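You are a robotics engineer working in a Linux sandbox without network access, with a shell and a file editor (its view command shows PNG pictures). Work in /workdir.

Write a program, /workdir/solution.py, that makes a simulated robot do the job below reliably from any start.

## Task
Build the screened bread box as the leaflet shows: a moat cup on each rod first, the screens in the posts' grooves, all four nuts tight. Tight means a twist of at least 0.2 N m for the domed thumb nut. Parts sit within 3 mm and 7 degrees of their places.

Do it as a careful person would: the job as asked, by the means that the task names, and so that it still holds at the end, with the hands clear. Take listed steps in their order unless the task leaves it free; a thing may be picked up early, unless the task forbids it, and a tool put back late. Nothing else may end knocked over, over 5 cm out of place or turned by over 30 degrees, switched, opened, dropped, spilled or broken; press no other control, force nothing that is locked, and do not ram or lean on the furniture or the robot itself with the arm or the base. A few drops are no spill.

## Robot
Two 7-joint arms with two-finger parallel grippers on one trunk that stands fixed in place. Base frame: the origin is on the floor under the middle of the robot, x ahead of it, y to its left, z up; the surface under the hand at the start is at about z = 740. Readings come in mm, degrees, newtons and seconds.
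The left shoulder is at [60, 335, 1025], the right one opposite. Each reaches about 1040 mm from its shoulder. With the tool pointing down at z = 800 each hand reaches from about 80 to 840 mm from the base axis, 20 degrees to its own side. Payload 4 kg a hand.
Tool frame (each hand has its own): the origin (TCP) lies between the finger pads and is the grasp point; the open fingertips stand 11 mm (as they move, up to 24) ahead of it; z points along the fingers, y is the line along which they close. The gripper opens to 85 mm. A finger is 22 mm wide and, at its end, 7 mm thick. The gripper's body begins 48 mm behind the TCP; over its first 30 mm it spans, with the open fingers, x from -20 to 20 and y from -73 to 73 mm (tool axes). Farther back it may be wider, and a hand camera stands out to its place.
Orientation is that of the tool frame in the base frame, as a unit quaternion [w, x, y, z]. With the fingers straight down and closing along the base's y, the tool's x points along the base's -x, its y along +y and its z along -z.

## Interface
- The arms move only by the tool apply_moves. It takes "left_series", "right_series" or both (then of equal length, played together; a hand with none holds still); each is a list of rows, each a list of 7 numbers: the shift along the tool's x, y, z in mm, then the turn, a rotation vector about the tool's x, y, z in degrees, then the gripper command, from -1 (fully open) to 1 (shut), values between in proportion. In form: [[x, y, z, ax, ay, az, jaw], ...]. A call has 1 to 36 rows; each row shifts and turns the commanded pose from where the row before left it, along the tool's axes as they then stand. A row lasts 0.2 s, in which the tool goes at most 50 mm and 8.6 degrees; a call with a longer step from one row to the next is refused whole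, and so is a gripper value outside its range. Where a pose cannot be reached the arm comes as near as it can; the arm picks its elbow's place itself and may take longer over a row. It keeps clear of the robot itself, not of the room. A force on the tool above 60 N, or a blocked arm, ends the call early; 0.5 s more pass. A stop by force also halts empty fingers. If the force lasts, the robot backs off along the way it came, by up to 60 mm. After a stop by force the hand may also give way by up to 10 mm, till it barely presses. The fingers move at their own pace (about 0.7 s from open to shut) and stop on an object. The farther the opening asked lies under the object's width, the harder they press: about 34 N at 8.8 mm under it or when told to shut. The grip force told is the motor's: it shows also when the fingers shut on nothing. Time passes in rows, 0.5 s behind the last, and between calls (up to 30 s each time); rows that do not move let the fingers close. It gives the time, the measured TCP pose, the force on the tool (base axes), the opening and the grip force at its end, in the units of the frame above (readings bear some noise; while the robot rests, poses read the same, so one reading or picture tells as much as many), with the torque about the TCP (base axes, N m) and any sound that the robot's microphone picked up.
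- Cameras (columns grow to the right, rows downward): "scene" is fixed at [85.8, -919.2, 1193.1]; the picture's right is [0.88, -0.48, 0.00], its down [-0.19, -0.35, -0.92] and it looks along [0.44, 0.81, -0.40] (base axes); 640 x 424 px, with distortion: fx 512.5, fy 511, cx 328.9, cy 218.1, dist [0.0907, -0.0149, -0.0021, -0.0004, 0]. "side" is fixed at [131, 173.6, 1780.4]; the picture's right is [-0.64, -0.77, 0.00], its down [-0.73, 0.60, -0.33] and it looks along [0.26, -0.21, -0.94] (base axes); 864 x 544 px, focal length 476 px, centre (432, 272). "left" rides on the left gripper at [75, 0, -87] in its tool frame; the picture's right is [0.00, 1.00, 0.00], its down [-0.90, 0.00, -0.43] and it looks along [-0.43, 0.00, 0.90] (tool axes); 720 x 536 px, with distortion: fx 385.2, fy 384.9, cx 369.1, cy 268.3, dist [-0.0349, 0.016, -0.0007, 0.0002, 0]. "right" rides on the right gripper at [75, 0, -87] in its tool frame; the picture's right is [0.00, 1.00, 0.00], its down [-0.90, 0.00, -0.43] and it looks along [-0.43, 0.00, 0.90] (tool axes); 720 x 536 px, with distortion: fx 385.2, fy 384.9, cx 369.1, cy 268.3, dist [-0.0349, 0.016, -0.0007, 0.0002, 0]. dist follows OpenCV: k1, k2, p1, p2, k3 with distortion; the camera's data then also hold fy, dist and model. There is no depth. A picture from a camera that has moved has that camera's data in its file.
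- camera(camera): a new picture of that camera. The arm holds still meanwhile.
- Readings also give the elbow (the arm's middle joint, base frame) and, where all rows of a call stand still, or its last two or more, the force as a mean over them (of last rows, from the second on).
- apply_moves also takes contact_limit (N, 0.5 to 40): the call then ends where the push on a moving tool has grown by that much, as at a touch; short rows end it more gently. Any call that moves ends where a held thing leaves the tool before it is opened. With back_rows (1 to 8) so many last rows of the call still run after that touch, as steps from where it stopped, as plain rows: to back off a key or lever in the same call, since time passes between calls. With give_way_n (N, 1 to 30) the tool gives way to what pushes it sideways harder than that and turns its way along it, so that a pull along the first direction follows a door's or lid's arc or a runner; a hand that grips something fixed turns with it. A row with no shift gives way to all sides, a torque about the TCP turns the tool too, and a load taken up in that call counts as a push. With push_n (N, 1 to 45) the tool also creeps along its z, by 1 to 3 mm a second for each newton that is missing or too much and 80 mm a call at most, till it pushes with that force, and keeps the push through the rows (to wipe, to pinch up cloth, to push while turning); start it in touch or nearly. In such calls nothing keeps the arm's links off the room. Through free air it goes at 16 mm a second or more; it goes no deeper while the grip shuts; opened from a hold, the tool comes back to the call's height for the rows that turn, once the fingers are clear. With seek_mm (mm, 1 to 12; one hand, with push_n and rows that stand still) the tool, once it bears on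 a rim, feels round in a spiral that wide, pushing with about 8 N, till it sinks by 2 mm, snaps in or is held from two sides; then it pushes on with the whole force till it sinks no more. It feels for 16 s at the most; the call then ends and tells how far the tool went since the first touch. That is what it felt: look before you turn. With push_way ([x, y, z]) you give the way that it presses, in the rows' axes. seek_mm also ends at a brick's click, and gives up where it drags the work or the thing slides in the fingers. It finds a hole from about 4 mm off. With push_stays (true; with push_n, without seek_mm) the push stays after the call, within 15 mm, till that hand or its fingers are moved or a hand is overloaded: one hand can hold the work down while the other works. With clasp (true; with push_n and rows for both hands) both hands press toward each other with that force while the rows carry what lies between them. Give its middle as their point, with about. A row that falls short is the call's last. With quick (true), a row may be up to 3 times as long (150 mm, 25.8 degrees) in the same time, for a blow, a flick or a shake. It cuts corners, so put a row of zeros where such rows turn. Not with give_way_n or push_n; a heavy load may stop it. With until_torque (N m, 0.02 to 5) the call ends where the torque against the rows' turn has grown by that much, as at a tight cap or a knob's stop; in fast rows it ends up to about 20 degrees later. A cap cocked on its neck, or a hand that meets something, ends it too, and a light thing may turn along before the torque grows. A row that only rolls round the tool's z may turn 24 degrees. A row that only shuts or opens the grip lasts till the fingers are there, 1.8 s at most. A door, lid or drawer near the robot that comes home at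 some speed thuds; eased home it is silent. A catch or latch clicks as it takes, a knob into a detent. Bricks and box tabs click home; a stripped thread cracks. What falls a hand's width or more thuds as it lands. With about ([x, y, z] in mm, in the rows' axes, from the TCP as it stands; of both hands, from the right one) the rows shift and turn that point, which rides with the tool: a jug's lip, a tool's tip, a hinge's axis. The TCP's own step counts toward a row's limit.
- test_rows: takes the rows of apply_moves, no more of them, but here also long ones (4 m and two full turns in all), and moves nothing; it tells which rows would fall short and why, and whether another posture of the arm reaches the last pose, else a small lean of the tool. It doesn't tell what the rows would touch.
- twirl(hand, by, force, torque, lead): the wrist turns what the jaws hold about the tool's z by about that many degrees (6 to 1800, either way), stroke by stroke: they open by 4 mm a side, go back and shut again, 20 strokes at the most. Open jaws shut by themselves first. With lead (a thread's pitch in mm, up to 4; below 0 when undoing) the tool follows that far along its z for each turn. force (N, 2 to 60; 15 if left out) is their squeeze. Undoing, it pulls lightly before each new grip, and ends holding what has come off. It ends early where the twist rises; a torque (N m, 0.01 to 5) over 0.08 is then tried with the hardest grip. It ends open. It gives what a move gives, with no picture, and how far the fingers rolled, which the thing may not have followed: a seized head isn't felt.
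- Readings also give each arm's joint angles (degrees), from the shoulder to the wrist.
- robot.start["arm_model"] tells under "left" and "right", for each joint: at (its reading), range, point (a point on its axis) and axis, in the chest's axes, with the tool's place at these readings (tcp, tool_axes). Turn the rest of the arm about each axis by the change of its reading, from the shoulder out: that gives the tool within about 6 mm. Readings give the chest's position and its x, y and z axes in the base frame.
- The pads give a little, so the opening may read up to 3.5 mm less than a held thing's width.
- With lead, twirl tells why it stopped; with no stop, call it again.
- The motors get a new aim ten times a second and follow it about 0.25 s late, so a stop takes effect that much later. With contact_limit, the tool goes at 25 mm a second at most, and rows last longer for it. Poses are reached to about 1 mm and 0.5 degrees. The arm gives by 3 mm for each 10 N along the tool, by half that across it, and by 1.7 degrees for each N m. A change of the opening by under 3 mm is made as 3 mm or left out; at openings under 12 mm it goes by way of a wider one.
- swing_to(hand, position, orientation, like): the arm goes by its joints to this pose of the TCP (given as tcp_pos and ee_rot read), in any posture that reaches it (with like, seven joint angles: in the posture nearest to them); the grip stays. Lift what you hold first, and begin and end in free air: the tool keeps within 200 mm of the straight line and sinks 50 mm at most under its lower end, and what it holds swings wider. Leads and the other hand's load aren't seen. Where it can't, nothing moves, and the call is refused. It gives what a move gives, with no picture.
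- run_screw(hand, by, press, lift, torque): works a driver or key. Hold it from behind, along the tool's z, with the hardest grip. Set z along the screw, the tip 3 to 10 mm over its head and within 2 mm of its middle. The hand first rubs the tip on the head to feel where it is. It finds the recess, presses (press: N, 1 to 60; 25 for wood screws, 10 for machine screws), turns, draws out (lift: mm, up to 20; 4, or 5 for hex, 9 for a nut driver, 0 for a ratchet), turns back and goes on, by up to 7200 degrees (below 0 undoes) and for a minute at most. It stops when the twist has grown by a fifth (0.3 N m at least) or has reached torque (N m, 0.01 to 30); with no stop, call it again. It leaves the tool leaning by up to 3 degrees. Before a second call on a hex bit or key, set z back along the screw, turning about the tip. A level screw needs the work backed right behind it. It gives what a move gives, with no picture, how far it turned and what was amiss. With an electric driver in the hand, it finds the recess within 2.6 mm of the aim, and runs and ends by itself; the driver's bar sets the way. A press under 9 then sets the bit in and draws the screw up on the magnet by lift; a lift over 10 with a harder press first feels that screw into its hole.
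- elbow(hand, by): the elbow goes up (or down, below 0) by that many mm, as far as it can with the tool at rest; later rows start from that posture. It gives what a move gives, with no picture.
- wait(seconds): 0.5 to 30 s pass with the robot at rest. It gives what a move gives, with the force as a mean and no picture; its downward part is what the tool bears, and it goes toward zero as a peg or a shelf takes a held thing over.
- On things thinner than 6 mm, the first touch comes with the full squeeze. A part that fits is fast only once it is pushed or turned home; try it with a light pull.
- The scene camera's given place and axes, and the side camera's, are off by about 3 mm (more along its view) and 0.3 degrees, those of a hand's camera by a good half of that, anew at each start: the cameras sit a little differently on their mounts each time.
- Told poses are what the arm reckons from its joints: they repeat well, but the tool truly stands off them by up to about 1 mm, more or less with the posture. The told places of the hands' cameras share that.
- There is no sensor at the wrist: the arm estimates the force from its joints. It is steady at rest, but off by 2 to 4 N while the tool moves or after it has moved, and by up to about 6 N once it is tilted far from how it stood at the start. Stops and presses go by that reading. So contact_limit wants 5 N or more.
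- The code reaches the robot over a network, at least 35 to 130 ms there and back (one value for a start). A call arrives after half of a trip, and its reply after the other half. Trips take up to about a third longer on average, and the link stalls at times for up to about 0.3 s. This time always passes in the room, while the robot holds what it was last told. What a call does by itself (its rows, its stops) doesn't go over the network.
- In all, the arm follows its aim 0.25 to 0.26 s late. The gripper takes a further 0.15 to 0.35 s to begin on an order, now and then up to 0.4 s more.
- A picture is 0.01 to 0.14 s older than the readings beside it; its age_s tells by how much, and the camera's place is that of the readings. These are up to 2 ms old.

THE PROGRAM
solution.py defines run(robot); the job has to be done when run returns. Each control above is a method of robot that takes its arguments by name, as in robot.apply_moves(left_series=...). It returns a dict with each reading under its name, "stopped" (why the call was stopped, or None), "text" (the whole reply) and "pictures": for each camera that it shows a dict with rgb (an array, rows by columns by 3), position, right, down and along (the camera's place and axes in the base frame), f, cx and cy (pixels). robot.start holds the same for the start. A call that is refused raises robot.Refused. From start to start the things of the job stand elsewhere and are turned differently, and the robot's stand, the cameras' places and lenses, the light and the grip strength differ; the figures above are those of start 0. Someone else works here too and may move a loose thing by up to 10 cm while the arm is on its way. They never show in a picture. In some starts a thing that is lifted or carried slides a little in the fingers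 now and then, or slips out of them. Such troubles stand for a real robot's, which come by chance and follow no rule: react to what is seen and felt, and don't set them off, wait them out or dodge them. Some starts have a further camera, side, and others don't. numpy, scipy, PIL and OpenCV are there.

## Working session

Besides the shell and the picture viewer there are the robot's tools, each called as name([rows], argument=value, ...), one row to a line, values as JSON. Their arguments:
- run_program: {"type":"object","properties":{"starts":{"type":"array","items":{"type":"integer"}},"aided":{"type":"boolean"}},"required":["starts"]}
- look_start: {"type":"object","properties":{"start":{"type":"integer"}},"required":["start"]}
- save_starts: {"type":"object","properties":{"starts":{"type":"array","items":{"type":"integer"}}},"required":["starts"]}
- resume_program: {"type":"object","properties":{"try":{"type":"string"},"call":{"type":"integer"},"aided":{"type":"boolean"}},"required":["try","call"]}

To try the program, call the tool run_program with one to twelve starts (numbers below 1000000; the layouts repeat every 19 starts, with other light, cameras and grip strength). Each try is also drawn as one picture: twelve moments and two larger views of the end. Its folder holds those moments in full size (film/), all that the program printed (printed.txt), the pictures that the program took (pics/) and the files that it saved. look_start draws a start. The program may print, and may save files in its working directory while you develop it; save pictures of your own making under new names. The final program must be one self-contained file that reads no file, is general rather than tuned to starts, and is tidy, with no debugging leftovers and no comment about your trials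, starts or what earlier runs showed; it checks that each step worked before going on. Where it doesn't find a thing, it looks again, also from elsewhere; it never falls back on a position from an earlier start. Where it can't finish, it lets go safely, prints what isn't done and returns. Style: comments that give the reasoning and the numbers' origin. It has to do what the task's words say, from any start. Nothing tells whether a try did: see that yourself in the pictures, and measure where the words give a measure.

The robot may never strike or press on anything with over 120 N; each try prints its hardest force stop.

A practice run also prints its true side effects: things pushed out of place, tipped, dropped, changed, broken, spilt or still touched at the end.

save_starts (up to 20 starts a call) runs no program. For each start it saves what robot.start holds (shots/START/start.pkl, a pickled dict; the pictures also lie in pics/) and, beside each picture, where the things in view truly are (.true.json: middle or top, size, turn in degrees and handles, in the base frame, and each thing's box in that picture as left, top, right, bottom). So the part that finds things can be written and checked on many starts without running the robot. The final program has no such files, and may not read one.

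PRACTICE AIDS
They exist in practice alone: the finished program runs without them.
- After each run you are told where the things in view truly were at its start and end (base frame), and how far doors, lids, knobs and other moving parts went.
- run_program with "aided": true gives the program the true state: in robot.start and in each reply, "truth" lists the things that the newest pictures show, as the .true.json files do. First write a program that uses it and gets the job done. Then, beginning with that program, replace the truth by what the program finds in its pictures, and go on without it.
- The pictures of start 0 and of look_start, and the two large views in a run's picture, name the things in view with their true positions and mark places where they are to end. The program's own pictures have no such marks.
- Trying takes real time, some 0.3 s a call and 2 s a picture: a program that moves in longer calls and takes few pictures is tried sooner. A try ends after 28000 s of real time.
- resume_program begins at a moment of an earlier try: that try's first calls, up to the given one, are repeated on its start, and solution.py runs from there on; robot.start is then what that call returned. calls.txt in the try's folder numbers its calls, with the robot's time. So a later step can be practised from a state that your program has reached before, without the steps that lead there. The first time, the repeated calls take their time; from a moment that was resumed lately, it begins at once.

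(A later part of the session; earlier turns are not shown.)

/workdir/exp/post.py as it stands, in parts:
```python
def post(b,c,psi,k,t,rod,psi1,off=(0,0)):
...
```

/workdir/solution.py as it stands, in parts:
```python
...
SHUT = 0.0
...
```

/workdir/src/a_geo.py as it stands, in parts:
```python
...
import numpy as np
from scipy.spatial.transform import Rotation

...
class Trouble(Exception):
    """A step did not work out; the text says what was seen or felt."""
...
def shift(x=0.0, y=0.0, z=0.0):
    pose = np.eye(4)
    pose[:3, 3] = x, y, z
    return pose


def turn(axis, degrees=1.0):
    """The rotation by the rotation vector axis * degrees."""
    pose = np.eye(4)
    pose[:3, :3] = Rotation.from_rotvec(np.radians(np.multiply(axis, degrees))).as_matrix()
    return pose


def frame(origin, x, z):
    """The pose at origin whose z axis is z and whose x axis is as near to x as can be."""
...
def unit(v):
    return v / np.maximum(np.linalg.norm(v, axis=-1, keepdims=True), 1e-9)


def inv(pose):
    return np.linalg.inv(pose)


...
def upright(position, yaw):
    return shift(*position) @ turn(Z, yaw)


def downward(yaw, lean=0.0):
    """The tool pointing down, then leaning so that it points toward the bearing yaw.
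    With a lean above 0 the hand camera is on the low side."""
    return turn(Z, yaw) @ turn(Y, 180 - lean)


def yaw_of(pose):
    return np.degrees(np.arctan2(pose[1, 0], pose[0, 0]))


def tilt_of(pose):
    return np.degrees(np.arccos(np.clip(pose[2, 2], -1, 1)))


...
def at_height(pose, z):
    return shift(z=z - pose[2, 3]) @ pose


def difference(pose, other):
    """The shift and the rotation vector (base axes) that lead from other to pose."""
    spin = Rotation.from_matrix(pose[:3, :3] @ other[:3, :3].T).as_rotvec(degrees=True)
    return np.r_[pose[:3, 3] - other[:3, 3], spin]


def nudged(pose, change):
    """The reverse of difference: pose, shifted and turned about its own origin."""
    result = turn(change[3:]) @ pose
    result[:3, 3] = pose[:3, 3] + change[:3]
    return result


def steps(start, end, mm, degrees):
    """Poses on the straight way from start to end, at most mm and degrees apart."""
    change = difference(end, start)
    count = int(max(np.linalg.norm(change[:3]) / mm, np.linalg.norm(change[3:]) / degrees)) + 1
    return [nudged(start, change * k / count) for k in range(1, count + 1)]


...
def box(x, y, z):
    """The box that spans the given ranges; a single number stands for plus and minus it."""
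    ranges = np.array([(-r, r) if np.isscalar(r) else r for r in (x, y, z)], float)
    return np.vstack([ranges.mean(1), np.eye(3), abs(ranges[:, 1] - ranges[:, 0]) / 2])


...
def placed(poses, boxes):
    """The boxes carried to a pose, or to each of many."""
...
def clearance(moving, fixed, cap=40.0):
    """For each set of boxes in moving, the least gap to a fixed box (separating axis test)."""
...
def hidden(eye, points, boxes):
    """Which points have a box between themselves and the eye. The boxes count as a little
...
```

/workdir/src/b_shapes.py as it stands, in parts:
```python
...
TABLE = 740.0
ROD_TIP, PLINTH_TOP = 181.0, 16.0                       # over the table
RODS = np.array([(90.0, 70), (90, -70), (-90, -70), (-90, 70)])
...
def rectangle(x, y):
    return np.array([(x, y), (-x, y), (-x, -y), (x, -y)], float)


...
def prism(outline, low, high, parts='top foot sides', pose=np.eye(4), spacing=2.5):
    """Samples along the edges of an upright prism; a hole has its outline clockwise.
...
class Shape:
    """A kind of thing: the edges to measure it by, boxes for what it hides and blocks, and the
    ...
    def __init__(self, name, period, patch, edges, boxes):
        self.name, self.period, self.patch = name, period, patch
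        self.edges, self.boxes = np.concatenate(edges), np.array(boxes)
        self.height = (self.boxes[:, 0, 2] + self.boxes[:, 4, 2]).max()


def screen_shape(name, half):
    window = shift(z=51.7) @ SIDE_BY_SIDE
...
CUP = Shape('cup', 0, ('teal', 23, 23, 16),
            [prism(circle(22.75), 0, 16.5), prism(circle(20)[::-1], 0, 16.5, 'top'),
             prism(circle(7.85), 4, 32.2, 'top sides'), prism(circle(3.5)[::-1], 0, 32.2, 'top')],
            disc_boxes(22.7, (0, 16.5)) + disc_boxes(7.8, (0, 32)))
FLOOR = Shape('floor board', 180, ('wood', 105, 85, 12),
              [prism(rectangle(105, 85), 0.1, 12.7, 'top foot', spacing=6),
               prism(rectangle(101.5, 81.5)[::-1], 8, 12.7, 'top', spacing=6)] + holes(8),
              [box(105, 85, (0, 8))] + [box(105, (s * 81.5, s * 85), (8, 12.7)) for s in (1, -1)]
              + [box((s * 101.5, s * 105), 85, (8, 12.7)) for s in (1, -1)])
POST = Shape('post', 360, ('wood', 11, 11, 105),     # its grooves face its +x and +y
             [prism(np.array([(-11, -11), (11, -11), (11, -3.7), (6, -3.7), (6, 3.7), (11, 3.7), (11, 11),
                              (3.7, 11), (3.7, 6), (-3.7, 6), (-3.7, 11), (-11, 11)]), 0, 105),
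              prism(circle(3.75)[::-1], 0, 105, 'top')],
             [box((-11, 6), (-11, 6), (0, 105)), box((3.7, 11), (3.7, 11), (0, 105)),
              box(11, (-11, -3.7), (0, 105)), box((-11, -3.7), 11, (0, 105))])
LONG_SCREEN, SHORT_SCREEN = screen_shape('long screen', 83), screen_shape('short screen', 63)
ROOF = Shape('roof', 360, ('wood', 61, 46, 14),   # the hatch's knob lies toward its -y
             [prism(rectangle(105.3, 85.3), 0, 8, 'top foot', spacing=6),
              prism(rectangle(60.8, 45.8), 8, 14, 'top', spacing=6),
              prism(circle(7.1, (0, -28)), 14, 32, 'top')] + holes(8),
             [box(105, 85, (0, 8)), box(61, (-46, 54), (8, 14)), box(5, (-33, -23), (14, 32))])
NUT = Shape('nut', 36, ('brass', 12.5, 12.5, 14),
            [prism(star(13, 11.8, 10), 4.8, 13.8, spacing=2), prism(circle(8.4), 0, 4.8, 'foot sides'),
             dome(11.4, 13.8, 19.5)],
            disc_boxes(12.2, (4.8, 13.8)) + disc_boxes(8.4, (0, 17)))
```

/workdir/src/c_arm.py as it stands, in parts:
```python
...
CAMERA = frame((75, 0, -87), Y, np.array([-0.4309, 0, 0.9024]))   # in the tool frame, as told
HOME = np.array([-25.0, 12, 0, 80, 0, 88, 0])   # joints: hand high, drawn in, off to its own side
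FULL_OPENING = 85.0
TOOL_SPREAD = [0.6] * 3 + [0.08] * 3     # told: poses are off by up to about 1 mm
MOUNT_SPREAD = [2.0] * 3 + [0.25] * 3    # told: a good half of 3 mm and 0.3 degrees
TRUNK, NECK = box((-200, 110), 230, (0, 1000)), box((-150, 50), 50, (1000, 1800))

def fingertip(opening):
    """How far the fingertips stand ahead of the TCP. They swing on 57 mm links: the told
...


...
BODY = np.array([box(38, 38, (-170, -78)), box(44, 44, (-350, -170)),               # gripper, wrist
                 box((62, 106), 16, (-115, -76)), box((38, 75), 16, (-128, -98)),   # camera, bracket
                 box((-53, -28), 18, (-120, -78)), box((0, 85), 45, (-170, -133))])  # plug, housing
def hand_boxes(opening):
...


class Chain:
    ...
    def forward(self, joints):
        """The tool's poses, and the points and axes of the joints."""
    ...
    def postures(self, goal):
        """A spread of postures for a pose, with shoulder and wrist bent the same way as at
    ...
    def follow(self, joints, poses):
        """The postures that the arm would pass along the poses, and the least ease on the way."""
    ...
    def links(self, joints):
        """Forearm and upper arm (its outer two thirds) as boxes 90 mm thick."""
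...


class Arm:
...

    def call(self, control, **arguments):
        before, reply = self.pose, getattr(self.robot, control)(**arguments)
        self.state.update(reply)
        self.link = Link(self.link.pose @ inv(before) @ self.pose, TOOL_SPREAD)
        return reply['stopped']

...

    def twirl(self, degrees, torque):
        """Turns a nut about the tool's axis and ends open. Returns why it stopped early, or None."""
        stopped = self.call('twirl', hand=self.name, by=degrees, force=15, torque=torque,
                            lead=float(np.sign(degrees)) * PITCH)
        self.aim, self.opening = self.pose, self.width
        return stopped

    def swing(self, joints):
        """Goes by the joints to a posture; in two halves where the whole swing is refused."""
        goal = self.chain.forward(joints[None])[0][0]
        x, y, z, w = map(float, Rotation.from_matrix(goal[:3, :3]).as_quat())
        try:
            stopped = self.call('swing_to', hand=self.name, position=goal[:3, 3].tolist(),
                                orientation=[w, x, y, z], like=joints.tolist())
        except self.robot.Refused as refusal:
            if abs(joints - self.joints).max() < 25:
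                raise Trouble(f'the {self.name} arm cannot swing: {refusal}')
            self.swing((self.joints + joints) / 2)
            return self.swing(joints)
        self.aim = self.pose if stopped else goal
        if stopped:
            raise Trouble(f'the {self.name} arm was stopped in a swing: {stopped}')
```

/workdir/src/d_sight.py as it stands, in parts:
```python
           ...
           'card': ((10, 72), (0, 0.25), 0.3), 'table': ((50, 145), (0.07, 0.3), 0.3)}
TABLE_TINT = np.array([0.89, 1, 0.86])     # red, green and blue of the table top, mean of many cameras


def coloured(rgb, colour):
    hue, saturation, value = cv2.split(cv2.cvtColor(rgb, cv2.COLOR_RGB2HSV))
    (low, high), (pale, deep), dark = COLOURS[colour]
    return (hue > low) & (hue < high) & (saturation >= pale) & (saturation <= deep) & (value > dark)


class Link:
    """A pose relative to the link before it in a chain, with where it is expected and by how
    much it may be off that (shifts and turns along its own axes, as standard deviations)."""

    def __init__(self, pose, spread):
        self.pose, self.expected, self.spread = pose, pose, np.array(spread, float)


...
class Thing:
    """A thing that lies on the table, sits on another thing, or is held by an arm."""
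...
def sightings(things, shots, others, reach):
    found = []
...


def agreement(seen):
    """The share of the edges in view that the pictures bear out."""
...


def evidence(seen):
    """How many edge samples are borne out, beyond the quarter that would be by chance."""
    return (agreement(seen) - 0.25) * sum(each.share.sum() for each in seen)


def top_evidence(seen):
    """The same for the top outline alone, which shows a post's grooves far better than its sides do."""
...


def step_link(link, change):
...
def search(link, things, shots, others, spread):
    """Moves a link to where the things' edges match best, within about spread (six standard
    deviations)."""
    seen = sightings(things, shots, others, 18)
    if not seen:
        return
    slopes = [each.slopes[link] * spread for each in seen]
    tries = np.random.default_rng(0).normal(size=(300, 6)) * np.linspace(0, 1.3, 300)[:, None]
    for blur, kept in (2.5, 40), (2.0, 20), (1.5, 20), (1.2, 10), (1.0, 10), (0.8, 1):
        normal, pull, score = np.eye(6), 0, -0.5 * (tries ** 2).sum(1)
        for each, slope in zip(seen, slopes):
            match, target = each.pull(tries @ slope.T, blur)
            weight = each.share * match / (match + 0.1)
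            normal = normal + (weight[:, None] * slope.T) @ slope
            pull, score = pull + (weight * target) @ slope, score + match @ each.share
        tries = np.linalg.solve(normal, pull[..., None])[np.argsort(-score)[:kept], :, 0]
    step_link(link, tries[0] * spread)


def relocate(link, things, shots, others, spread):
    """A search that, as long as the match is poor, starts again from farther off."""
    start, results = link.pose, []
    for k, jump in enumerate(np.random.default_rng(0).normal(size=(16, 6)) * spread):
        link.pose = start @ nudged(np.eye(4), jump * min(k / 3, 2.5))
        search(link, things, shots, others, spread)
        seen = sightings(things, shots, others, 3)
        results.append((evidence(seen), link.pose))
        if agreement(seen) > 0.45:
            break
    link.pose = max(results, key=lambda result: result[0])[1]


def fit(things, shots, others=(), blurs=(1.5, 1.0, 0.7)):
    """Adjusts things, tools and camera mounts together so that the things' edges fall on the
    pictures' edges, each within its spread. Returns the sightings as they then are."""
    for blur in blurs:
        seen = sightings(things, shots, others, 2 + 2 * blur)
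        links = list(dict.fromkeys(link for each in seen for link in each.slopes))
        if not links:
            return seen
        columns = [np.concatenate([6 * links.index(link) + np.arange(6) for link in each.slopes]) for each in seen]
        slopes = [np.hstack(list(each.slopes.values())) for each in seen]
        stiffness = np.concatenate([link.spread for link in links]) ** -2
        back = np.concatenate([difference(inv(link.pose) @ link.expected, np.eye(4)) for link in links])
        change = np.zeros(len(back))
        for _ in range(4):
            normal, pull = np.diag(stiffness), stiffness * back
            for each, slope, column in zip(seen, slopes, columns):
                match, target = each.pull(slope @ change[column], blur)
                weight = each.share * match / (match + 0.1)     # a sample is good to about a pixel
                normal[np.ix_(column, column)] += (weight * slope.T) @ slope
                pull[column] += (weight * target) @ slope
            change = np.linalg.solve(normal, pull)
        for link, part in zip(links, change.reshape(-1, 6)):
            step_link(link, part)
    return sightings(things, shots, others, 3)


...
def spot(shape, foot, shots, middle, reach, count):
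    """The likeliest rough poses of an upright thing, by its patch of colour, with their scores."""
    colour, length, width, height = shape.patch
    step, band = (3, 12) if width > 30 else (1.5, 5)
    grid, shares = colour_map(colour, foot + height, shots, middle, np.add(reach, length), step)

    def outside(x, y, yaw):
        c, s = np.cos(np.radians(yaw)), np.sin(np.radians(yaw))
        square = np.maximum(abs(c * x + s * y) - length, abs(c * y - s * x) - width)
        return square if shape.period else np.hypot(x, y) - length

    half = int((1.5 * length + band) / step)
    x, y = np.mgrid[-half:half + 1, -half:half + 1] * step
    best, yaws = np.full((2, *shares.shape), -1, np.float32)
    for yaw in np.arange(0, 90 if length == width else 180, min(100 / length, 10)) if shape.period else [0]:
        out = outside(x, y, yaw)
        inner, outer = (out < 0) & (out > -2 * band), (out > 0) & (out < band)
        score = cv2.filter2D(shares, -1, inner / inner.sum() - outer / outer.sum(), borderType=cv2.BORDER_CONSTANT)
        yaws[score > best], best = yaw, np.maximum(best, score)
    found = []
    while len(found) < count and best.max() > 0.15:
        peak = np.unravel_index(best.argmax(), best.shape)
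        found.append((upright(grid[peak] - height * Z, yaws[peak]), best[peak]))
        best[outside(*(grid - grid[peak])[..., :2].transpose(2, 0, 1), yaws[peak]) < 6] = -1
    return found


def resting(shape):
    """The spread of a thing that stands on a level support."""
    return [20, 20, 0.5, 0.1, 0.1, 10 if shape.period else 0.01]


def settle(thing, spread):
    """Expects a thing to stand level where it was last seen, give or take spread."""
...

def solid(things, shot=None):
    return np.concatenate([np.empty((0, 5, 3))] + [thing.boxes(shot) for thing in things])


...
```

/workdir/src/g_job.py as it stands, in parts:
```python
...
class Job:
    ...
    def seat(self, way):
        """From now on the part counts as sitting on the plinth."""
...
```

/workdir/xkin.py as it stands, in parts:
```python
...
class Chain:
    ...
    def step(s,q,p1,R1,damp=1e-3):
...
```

```bash
cd /workdir && cp -r src src_025 && python3 - <<'E'
import re
def sub(f,a,b,n=1):
    s=open(f).read(); assert s.count(a)>=1,(f,a); open(f,'w').write(s.replace(a,b) if n==0 else s.replace(a,b,n))
f='src/b_shapes.py'
sub(f,"""        self.height = (self.boxes[:, 0, 2] + self.boxes[:, 4, 2]).max()
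""","""        self.height = (self.boxes[:, 0, 2] + self.boxes[:, 4, 2]).max()
        self.round = period < 90         # it fits its seat however it is turned
        self.spins = [turn(Z, angle) for angle in range(0, 360, period or 15)]
""")
sub(f,"""LONG_SCREEN, SHORT_SCREEN =""","""FALLEN_POST = Shape('fallen post', 180, ('wood', 52, 11, 22),
                    [prism(rectangle(52.5, 11), 0, 22, spacing=3)], [box(52.5, 11, (0, 22))])
LONG_SCREEN, SHORT_SCREEN =""")
f='src/d_sight.py'
sub(f,'''class Link:
    """A pose relative to the link before it in a chain, with where it is expected and by how
    much it may be off that (shifts and turns along its own axes, as standard deviations)."""

    def __init__(self, pose, spread):
        self.pose, self.expected, self.spread = pose, pose, np.array(spread, float)
''','''def spread_of(shifts, turns, pivot=np.eye(4)):
    """By how much a pose may be off: the standard deviations of shifts along the axes of a pivot
    frame and of turns about them. Each column is one such motion, in the pose's own frame."""
    axes, lever = pivot[:3, :3], np.cross(np.eye(3), pivot[:3, 3])
    motions = np.block([[axes, np.radians(lever @ axes)], [np.zeros((3, 3)), axes]])
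    return motions * np.r_[np.broadcast_to(shifts, 3), np.broadcast_to(turns, 3)]


def sliding(shape, mm, degrees):
    """The spread of a thing on a level support. A cup's turn cannot be seen."""
    return spread_of((mm, mm, 0.3), (0.1, 0.1, degrees if shape.period else 0.01))


class Link:
    """A pose relative to the link before it in a chain, with where it is expected and its spread."""

    def __init__(self, pose, spread):
        self.pose, self.expected, self.spread = pose, pose, spread
''')
sub(f,"""within about spread (six standard
    deviations).\"\"\"""","""within about spread.\"\"\"""")
sub(f,"each.slopes[link] * spread for","each.slopes[link] @ spread for")
sub(f,"step_link(link, tries[0] * spread)","step_link(link, spread @ tries[0])")
sub(f,'''    """A search that, as long as the match is poor, starts again from farther off."""
    start, results = link.pose, []
    for k, jump in enumerate(np.random.default_rng(0).normal(size=(16, 6)) * spread):
        link.pose = start @ nudged(np.eye(4), jump * min(k / 3, 2.5))
        search(link, things, shots, others, spread)
        seen = sightings(things, shots, others, 3)
        results.append((evidence(seen), link.pose))
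        if agreement(seen) > 0.45:
            break
''','''    """A search from where the link was last seen and from where it is expected. As long as the
    match is poor, it starts again from farther off."""
    jumps = np.random.default_rng(0).normal(size=(14, 6)) @ spread.T
    starts = [link.pose] + [link.expected] * int(np.linalg.norm(difference(link.pose, link.expected)) > 2)
    results = []
    for link.pose in starts + [link.pose @ nudged(np.eye(4), jump * min(k / 3, 2.5)) for k, jump in enumerate(jumps, 1)]:
        search(link, things, shots, others, spread)
        seen = sightings(things, shots, others, 3)
        results.append((evidence(seen), link.pose, agreement(seen)))
        if len(results) >= len(starts) and max(result[2] for result in results) > 0.45:
            break
''')
sub(f,"stiffness = np.concatenate([link.spread for link in links]) ** -2","stiffness = block_diag(*(inv(link.spread @ link.spread.T) for link in links))")
sub(f,"normal, pull = np.diag(stiffness), stiffness * back","normal, pull = stiffness.copy(), stiffness @ back")
sub(f,"return square if shape.period else np.hypot(x, y) - length","return np.hypot(x, y) - length if shape.round else square")
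sub(f,"for yaw in np.arange(0, 90 if length == width else 180, min(100 / length, 10)) if shape.period else [0]:","for yaw in [0] if shape.round else np.arange(0, 90 if length == width else 180, min(100 / length, 10)):")
s=open(f).read()
a=s.index('def resting(shape):'); b=s.index('def solid(things')
s=s[:a]+'''def settle(thing, mm):
    """Expects a thing to stand level where it was last seen, give or take so many mm."""
    link = thing.link
    link.expected = upright((*link.pose[:2, 3], link.expected[2, 3]), yaw_of(link.pose))
    link.spread = sliding(thing.shape, mm, 50 * mm / thing.shape.patch[1])


def find(shapes, foot, shots, others, middle, reach, count=1):
    """Up to count things of the given shapes that stand at the height foot, away from the others."""
    ranked = []
    for shape in shapes:
        _, length, width, _ = shape.patch
        rough = spread_of((max(2.5, length / 12), 2.5, 0.1), (0.01, 0.01, min(100 / length, 8)))
        for pose, colour in spot(shape, foot, shots, middle, reach, 2 * count + 6):
            for extra in range(0, shape.period or 1, 90 if length == width else 180):
                thing = Thing(shape, pose @ turn(Z, extra), rough)
                if clearance(thing.boxes()[None], solid(others))[0] < -4:
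                    break
                search(thing.link, [thing], shots, others, rough)
                seen = sightings([thing], shots, others, 3)
                if agreement(seen) < CHANCE:
                    break
                ranked.append((colour * evidence(seen), thing))
    found = []
    for _, thing in sorted(ranked, key=lambda entry: -entry[0]):
        if len(found) < count and clearance(thing.boxes()[None], solid(found))[0] > -2:
            settle(thing, 5)
            found.append(thing)
    return found


def find_grooves(post, shots, others):
    """Gives a post that stands free the quarter turn that its top shows."""
    start, ranked = post.link.pose, []
    for quarter in range(4):
        post.link.pose = start @ turn(Z, 90 * quarter)
        search(post.link, [post], shots, others, sliding(POST, 2, 3))
        ranked.append((top_evidence(sightings([post], shots, others, 3)), post.link.pose))
    post.link.pose = max(ranked, key=lambda entry: entry[0])[1]


'''+s[b:]
s=s.replace('''    """How many edge samples are borne out, beyond the quarter that would be by chance."""
    return (agreement(seen) - 0.25) *''','''    """How many edge samples are borne out, beyond those that would be by chance."""
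    return (agreement(seen) - CHANCE) *''')
s=s.replace('''

def coloured(''','''
CHANCE = 0.26                              # the share of edges that a wrong guess matches, too


def coloured(''').replace("many cameras\n\nCHANCE","many cameras\nCHANCE")
open(f,'w').write(s)
sub('src/a_geo.py',"from scipy.spatial.transform","from scipy.linalg import block_diag\nfrom scipy.spatial.transform")
f='src/c_arm.py'
sub(f,"""TOOL_SPREAD = [0.6] * 3 + [0.08] * 3     # told: poses are off by up to about 1 mm
MOUNT_SPREAD = [2.0] * 3 + [0.25] * 3    # told: a good half of 3 mm and 0.3 degrees
""","""TOOL_SPREAD = np.diag([0.6] * 3 + [0.08] * 3)     # told: poses are off by up to about 1 mm
MOUNT_SPREAD = np.diag([2.0] * 3 + [0.25] * 3)    # told: a good half of 3 mm and 0.3 degrees
""")
s=open(f).read()
a=s.index('    def twirl('); b=s.index('    def swing(')
s=s[:a]+s[b:]
s=s.replace('''    def call(self, control''','''    def holds(self, width):
        """Whether something that thick is between the shut fingers; the pads give a little."""
        return self.opening == SHUT and -3.5 < self.width - width < 2.5

    def call(self, control''').replace("FULL_OPENING = 85.0","SHUT, FULL_OPENING = 0.0, 85.0")
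open(f,'w').write(s)
E
cat > src/e_steps.py <<'E'


# ------------------------------------------------------------------ the leaflet's steps

OVER_RODS = TABLE + ROD_TIP + 20     # parts are carried with their underside at this height
HIGH = OVER_RODS + 35                # and from this TCP height on the fingers are as high


class Grip:
    """A way to hold a part. take and leave are lists of (tool pose in the part's frame, opening):
    take leads from the pose for the close look to the shut fingers, and leave frees them from
    the part on its seat. The part is carried in the pose hold, and it is width thick there."""

    def __init__(self, hold, width, take, leave, cost=0.0):
        self.hold, self.width, self.take, self.leave, self.cost = hold, width, take, leave, cost


def pinch(hold, width, opening, rise, cost=0.0, up_later=Z):
    """A grip from above: straight down onto the part, and straight up off it."""
    return Grip(hold, width, [(shift(z=rise) @ hold, opening), (hold, opening), (hold, SHUT)],
                [(hold, opening), (shift(*rise * up_later) @ hold, opening)], cost)


def at_edge(edge, side, height, tilt, gap, depth):
    """A tool pose for a board's edge, with one finger over it and one under it. The lower pad
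    passes the edge at height, slopes down by tilt and reaches depth beyond the edge.
    edge is a frame on the lower edge whose x points into the board."""
    pad = edge @ shift(z=height) @ turn(Y, tilt)
    return pad @ frame((depth - fingertip(gap), 0, gap / 2), side * Y, X)


def board_grips(shape, thickness, leave):
    """A board lies on a riser only 22 mm high, and the hand is 146 mm across its fingers. So the
    hand comes in sloping by 30 degrees, and levels out as it raises the edge and shuts.
    The rows are height, tilt, opening and depth."""
    take = [(60, 30, 36, -25), (-2, 30, 36, -15), (-2, 30, 36, 20), (12, 25, thickness + 19, 26),
            (24, 19, thickness + 13, 26), (35, 12, thickness + 7, 26), (35, 12, SHUT, 26), (70, 0, SHUT, 26)]
    grips = []
    for bearing, side, aside in itertools.product(range(0, shape.period, 90), (1, -1), (0, 33, -33)):
        edge = turn(Z, bearing) @ shift(-(85 if bearing % 180 else 105), aside)
        routes = [[(at_edge(edge, side, height, tilt, max(opening, thickness), depth), opening)
                   for height, tilt, opening, depth in rows] for rows in (take, leave)]
        grips.append(Grip(at_edge(edge, side, 0, 0, thickness, 22), thickness, *routes, abs(aside) / 4))
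    return grips


class Step:
    """Parts of one shape: the height they wait at, their seats on the plinth, the height over
    the table where they meet the rods or grooves, how far short of the seat they are let go,
    and from how steeply above the free hand may watch that."""

    def __init__(self, shape, foot, seats, grips, entry=ROD_TIP, short=0.0, elevations=(25, 40, 55)):
        self.shape, self.foot, self.seats, self.grips = shape, TABLE + foot, seats, grips
        self.entry, self.short, self.elevations = entry - seats[0][2, 3], short, elevations


def on_rods(height, yaws=(0, 0, 0, 0)):
    return [upright((*rod, height), yaw) for rod, yaw in zip(RODS, yaws)]


# The stack over the table: plinth 16, cup 32, floor 8, post 105, roof 8.
CUP_SEAT, FLOOR_SEAT, POST_SEAT, ROOF_SEAT, NUT_SEAT = np.cumsum([PLINTH_TOP, 32, 8, 105, 8])

# A rod comes up through the cup by 133 mm, so the hand leans out of its way and takes the hub
# with the corner of its fingertips.
CUPS = Step(CUP, 0, on_rods(CUP_SEAT), [pinch(shift(z=19) @ downward(0, 39) @ shift(-11, 0, -24), 16, 30, 45)])
# Level, the hand would reach the table before the floor board its seat: it slopes and opens, and
# the board sinks down the rods on the lower finger.
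FLOOR_GRIPS = board_grips(FLOOR, 12.7, [(34, 0, 20, 22), (22, 11, 20, 22), (13, 17, 26, 22), (5, 23, 31, 22),
                                        (-4, 29, 36, 22), (-4, 29, 36, -20), (60, 29, 36, -50)])
FLOORS = Step(FLOOR, 22, [shift(z=FLOOR_SEAT)], FLOOR_GRIPS, short=38, elevations=(45, 55))
POSTS = Step(POST, 0, on_rods(POST_SEAT, (180, 90, 0, -90)),
             [pinch(shift(z=97) @ downward(yaw, lean), 22, 36, 55, abs(lean) / 10)
              for yaw in (0, 90, 180, 270) for lean in (0, 15, 30, -15)])
SCREEN_GRIPS = [pinch(shift(z=104) @ downward(0, lean), 6, 20, 50, abs(lean) / 8) for lean in (0, 20, -20, -45)]
LONG_SCREENS = Step(LONG_SCREEN, 6, [shift(0, y, POST_SEAT) for y in (70, -70)], SCREEN_GRIPS, ROOF_SEAT)
SHORT_SCREENS = Step(SHORT_SCREEN, 6, [upright((x, 0, POST_SEAT), 90) for x in (90, -90)], SCREEN_GRIPS, ROOF_SEAT)
# The lower finger is in the way for the roof's last 12 mm; it slides down the rods by itself.
ROOF_GRIPS = board_grips(ROOF, 8, [(9, 0, 16, 22), (9, 0, 16, -25), (70, 0, 16, -35)])
ROOFS = Step(ROOF, 22, [shift(z=ROOF_SEAT)], ROOF_GRIPS, short=12, elevations=(45, 55))
# A nut slides onto its rod till it is 6 mm over the roof. The pads meet it 9 mm from their ends.
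NUTS = Step(NUT, 0, on_rods(NUT_SEAT),
            [pinch(shift(z=11 + abs(lean) / 9) @ downward(0, lean) @ shift(z=-15), 26, 38, 50, abs(lean) / 8)
             for lean in (0, 15, -15, 30, -30)], short=6)
LEAFLET = CUPS, FLOORS, POSTS, LONG_SCREENS, SHORT_SCREENS, ROOFS, NUTS
BOARDS, SCREENS = (FLOORS, ROOFS), (LONG_SCREENS, SHORT_SCREENS)

# For setting a part down on a free spot of the table: the grips, and how it is to stand there.
# A fallen post is taken near one end with the hand leaning by 45 degrees; leaning the other way,
# the hand then stands it up on its other end.
SET_ASIDE = {CUP: ([pinch(shift(z=43) @ downward(0), 16, 30, 45)], np.eye(4)),
             NUT: (NUTS.grips, np.eye(4)), POST: (POSTS.grips, np.eye(4)),
             FALLEN_POST: ([pinch(shift(-32, 0, 11) @ downward(180, -45) @ shift(z=-22), 22, 40, 55, up_later=-X)],
                           shift(-11, 0, 52.5) @ turn(Y, 90))}
E
cat > src/f_plan.py <<'E'


# ------------------------------------------------------------------ planning

STATION = (560, 0, 1080)     # for handing a board over: above all else, in easy reach of two level hands


def raised(pose, z):
    return at_height(pose, max(pose[2, 3], z))


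def along(poses, mm, degrees):
    return [poses[0]] + [pose for a, b in zip(poses, poses[1:]) for pose in steps(a, b, mm, degrees)]


# A route is a list of (tool pose, opening). These are the routes for a grip and a pose of its part.

def taking(grip, pose):
    route = [(pose @ tool, opening) for tool, opening in grip.take]
    return [(raised(route[0][0], HIGH), route[0][1]), *route, (raised(pose, OVER_RODS) @ grip.hold, SHUT)]


def leaving(grip, pose):
    route = [(pose @ tool, opening) for tool, opening in grip.leave]
    return [*route, (raised(route[-1][0], HIGH), route[-1][1])]


def placing(grip, pose, short=0.0):
    return [(over @ grip.hold, grip.width) for over in (raised(pose, OVER_RODS), shift(z=short) @ pose)] \
        + leaving(grip, pose)


def giving(grip, pose):
    return [(pose @ grip.hold, 36), (pose @ grip.hold @ shift(z=-60), 36)]


def receiving(grip, pose):
    return giving(grip, pose)[::-1]


def carrying(start, end, long_way):
    """Poses from start to end at the height of the higher one, turning the short way round or the long."""
    first, last = raised(start, end[2, 3]), raised(end, start[2, 3])
    change = difference(last, first)
    if long_way:
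        change[3:] -= 360 * unit(change[3:])
    return [start] + [nudged(first, change * k / 6) for k in range(7)] + [end]


def room(route, obstacles):
    """The least gap of the hand along a route. The fingers have to work close to things, so 5 mm
    are added to theirs, and the table (the first obstacle) is left out."""
    least = np.inf
    for (a, _), (b, opening) in zip(route, route[1:]):
        boxes = placed(along([a, b], 20, 15), hand_boxes(opening))
        least = min(least, clearance(boxes[:, :4], obstacles[1:], 20).min() + 5,
                    clearance(boxes[:, 4:], obstacles, 20).min())
    return least


def strain(arm, poses):
    """A quick guess at how awkward poses are: by how far the wrist, 310 mm behind the TCP, is out
    of its easy range from the shoulder or over on the other arm's side, and by how far the hand
    points back at the shoulder."""
    poses = np.array(poses)
    wrist = poses[:, :3, 3] - 310 * poses[:, :3, 2]
    reach, across = wrist - arm.chain.points[1], np.maximum(30 - arm.side * wrist[:, 1], 0)
    distance = np.linalg.norm(reach, axis=1)
    backward = -(unit(reach) * poses[:, :3, 2]).sum(1)
    return (np.maximum(abs(distance - 540) - 130, 0) / 6 + across / 25 + np.maximum(backward - 0.3, 0) * 30).max()


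def swing_room(arm, start, end, obstacles):
    joints = np.linspace(start, end, int(abs(end - start).max() / 6) + 2)
    hand = placed(arm.chain.forward(joints)[0], hand_boxes(arm.opening))
    return min(clearance(hand, obstacles).min(), clearance(arm.chain.links(joints), obstacles).min())


def posture_for(arm, poses, obstacles):
    """The posture at the first pose, open to a swing from home, from which the arm gets through
    all the poses best, and the degrees that it then has to spare."""
    joints = arm.chain.postures(poses[0])
    if len(joints):
        trace, ease = arm.chain.follow(joints, along(poses, 40, 8))
        for k in np.argsort(-np.minimum(ease, 30) + abs(joints - arm.joints).max(1) / 40)[:5]:
            if ease[k] > 0 and clearance(arm.chain.links(trace[::2, k]), obstacles).min() > 10 \
                    and swing_room(arm, HOME, joints[k], obstacles) > 10:
                return joints[k], ease[k]
    return None, -np.inf


# A part's way has one leg, or several where it is handed over. An end of a leg has the hand's
# route, the part's pose, and the obstacles. spin is the share of that pose which only tells
# apart turns that look alike.
End = collections.namedtuple('End', 'route pose obstacles spin part seat cost', defaults=(np.eye(4), None, None, 0))
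Leg = collections.namedtuple('Leg', 'arm grip origin goal long_way joints worth')


def plan_leg(arms, grips, origins, goals, doubts):
    """The best leg from one of the origins to one of the goals, or None. doubts counts the
    troubles that each arm has had with each grip."""
    def options(grip, ends):
        for end in ends:
            route = end.route(grip, end.pose)
            poses = [pose for pose, _ in route]
            costs = {arm: strain(arm, poses) for arm in arms}
            gap = room(route, end.obstacles) if min(costs.values()) < 25 else 0
            if gap > 2:
                yield end, poses, {arm: cost + end.cost + 10 - min(gap, 15) / 1.5 for arm, cost in costs.items()}

    ranked = []
    for grip in grips:
        takes = list(options(grip, origins))
        places = takes and list(options(grip, goals))
        for (origin, take, take_cost), (goal, place, place_cost) in itertools.product(takes, places):
            angle = np.degrees(np.arccos(np.clip((np.sum(take[-1][:3, :3] * place[0][:3, :3]) - 1) / 2, -1, 1)))
            for arm, long_way in itertools.product(arms, {False, angle > 110 and tilt_of(goal.pose) < 1}):
                cost = grip.cost + 5 * doubts[arm, grip] + take_cost[arm] + place_cost[arm]
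                ranked.append((cost + abs(360 * long_way - angle) / 40, (arm, grip, origin, goal, long_way), take, place))
    ranked.sort(key=lambda entry: entry[0])

    known = {}

    def reachable(arm, poses):
        if (arm, id(poses)) not in known:
            joints = arm.chain.postures(poses[0])
            known[arm, id(poses)] = clearance(placed(poses, BODY), arm.other.parked).min() > 0 \
                and len(joints) and arm.chain.follow(joints, along(poses, 40, 8))[1].max() > 3
        return known[arm, id(poses)]

    best, tries = None, collections.Counter()
    for cost, choice, take, place in ranked:
        arm, grip, origin, goal, long_way = choice
        keys = (arm, id(take)), (arm, id(place))
        if best and 5 - cost < best.worth or tries.total() > 400:
            break
        # Few tries with each take and each place leave time for quite other ways.
        if max(tries[key] for key in keys) >= 3 or not (reachable(arm, take) and reachable(arm, place)):
            continue
        tries.update(keys)
        carry, load = carrying(take[-1], place[0], long_way), origin.part.shape.boxes
        gaps = clearance(placed(along(carry, 30, 10) @ inv(grip.hold), load), goal.obstacles)
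        if room([(pose, grip.width) for pose in carry], goal.obstacles) < 8 or gaps.min() < min(8, *gaps[[0, -1]]) - 1:
            continue
        around = np.concatenate([origin.obstacles, placed(origin.pose, load), arm.other.parked])
        joints, ease = posture_for(arm, take + carry + place, around)
        worth = min(ease, 15) / 3 - cost
        if ease > 3 and (best is None or worth > best.worth):
            best = Leg(*choice, joints, worth)
    return best


def after_giving(leg):
    """The origins for the other hand, which takes the part over at the end of a leg."""
    arm, grip, part = leg.arm, leg.grip, leg.origin.part
    take, hold = [pose for pose, _ in leg.origin.route(grip, leg.origin.pose)], leg.goal.pose @ grip.hold
    trace, _ = arm.chain.follow(leg.joints[None], along(take + carrying(take[-1], hold, leg.long_way), 40, 8))
    obstacles = np.concatenate([leg.goal.obstacles, placed(hold, hand_boxes(36)), arm.chain.links(trace[-1])[0]])
    return [End(receiving, leg.goal.pose @ spin, obstacles, spin, part) for spin in part.shape.spins]


def plan_way(arms, step, origins, goals, doubts):
    """The fewest legs that bring a part to a seat, or None. A level hand cannot turn a board by
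    a quarter, so a board may pass from hand to hand, once or twice."""
    stations = [[End(giving, upright(STATION, yaw) @ spin, goals[0].obstacles) for spin in step.shape.spins]
                for yaw in range(0, step.shape.period, 45) if step in BOARDS]
    fronts = [([], [arm], origins) for arm in arms] if stations else [([], arms, origins)]
    for handovers in range(3):
        ways = [legs + [plan_leg(hands, step.grips, ends, goals, doubts)] for legs, hands, ends in fronts]
        ways = [legs for legs in ways if legs[-1]]
        if ways or handovers == 2:
            return max(ways, key=lambda legs: sum(leg.worth for leg in legs), default=None)
        onward = [(legs, plan_leg(hands, step.grips, ends, station, doubts))
                  for legs, hands, ends in fronts for station in stations]
        fronts = [(legs + [leg], [leg.arm.other], after_giving(leg)) for legs, leg in onward if leg]


def stroking(nut_pose, grip, sweep):
    """The hand's poses in one stroke that turns a nut clockwise. They keep the height of a nut
    2 mm over its seat, and the pads are long enough for all the others."""
    return [at_height(nut_pose, TABLE + NUT_SEAT + 2) @ turn(Z, -angle) @ grip.hold for angle in range(0, sweep + 1, 6)]


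def plan_strokes(arms, nut, obstacles, doubts):
    """The arm and its posture, and the grip, spin and sweep for tightening a nut. A stroke turns
    the nut's star by whole points, so that the pads always meet it alike."""
    ranked = []
    for grip, spin, sweep in itertools.product(NUTS.grips, NUT.spins, (108, 72)):
        poses = stroking(upright(nut.pose[:3, 3], yaw_of(nut.pose)) @ spin, grip, sweep)[::3]
        poses = [raised(poses[0], HIGH + 10), *poses, *poses[::-1]]
        gap = room([(pose, 38) for pose in poses], obstacles)
        ranked += [(grip.cost * 2 + 5 * doubts[arm, grip] + strain(arm, poses) - min(gap, 15) / 1.5 - sweep / 12,
                    poses, arm, (grip, spin, sweep)) for arm in arms if gap > 3]
    found = []
    for cost, poses, arm, stroke in sorted(ranked, key=lambda entry: entry[0])[:80]:
        joints, ease = posture_for(arm, poses, np.concatenate([obstacles, arm.other.parked]))
        if ease > 4 and clearance(placed(poses, BODY), arm.other.parked).min() > 0:
            found.append((min(ease, 20) / 2 - cost, (arm, joints, *stroke)))
        if len(found) == 8:
            break
    if not found:
        raise Trouble('no hand finds room to turn a nut')
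    return max(found, key=lambda entry: entry[0])[1]


def viewpoint(helper, points, blind, elevations, screening, obstacles):
    """A posture from which the helper's camera sees the points well, and sees them across the
    directions blind, along which other views tell little."""
    middle, ranked = points.mean(0), []
    size = np.linalg.norm(points - middle, axis=1).max()
    for bearing, elevation, extra in itertools.product(range(0, 360, 15), elevations, (0, 70)):
        # The camera looks 25.5 degrees off the tool. The points go 10 degrees off the picture's
        # middle, away from the fingers.
        tool = downward(bearing, 90 - elevation - 15.5)
        sight = turn(Z, bearing)[:3, :3] @ (np.cos(np.radians(elevation)), 0, -np.sin(np.radians(elevation)))
        eye = middle - sight * (190 + size + extra)
        tool = shift(*eye) @ tool @ shift(*-CAMERA[:3, 3])
        cost = strain(helper, [tool])
        if cost < 16 and clearance(placed([tool], hand_boxes(FULL_OPENING)), obstacles)[0] > 30:
            shown = 1 - hidden(eye, points, screening).mean()
            ranked.append((shown * np.prod(1 - (blind @ sight) ** 2) - extra / 500 - cost / 50, tool))
    for _, tool in sorted(ranked, key=lambda entry: -entry[0])[:25]:
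        joints, _ = posture_for(helper, [tool], obstacles)
        if joints is not None:
            return joints
    return None
E
```

```text
(no output)
```

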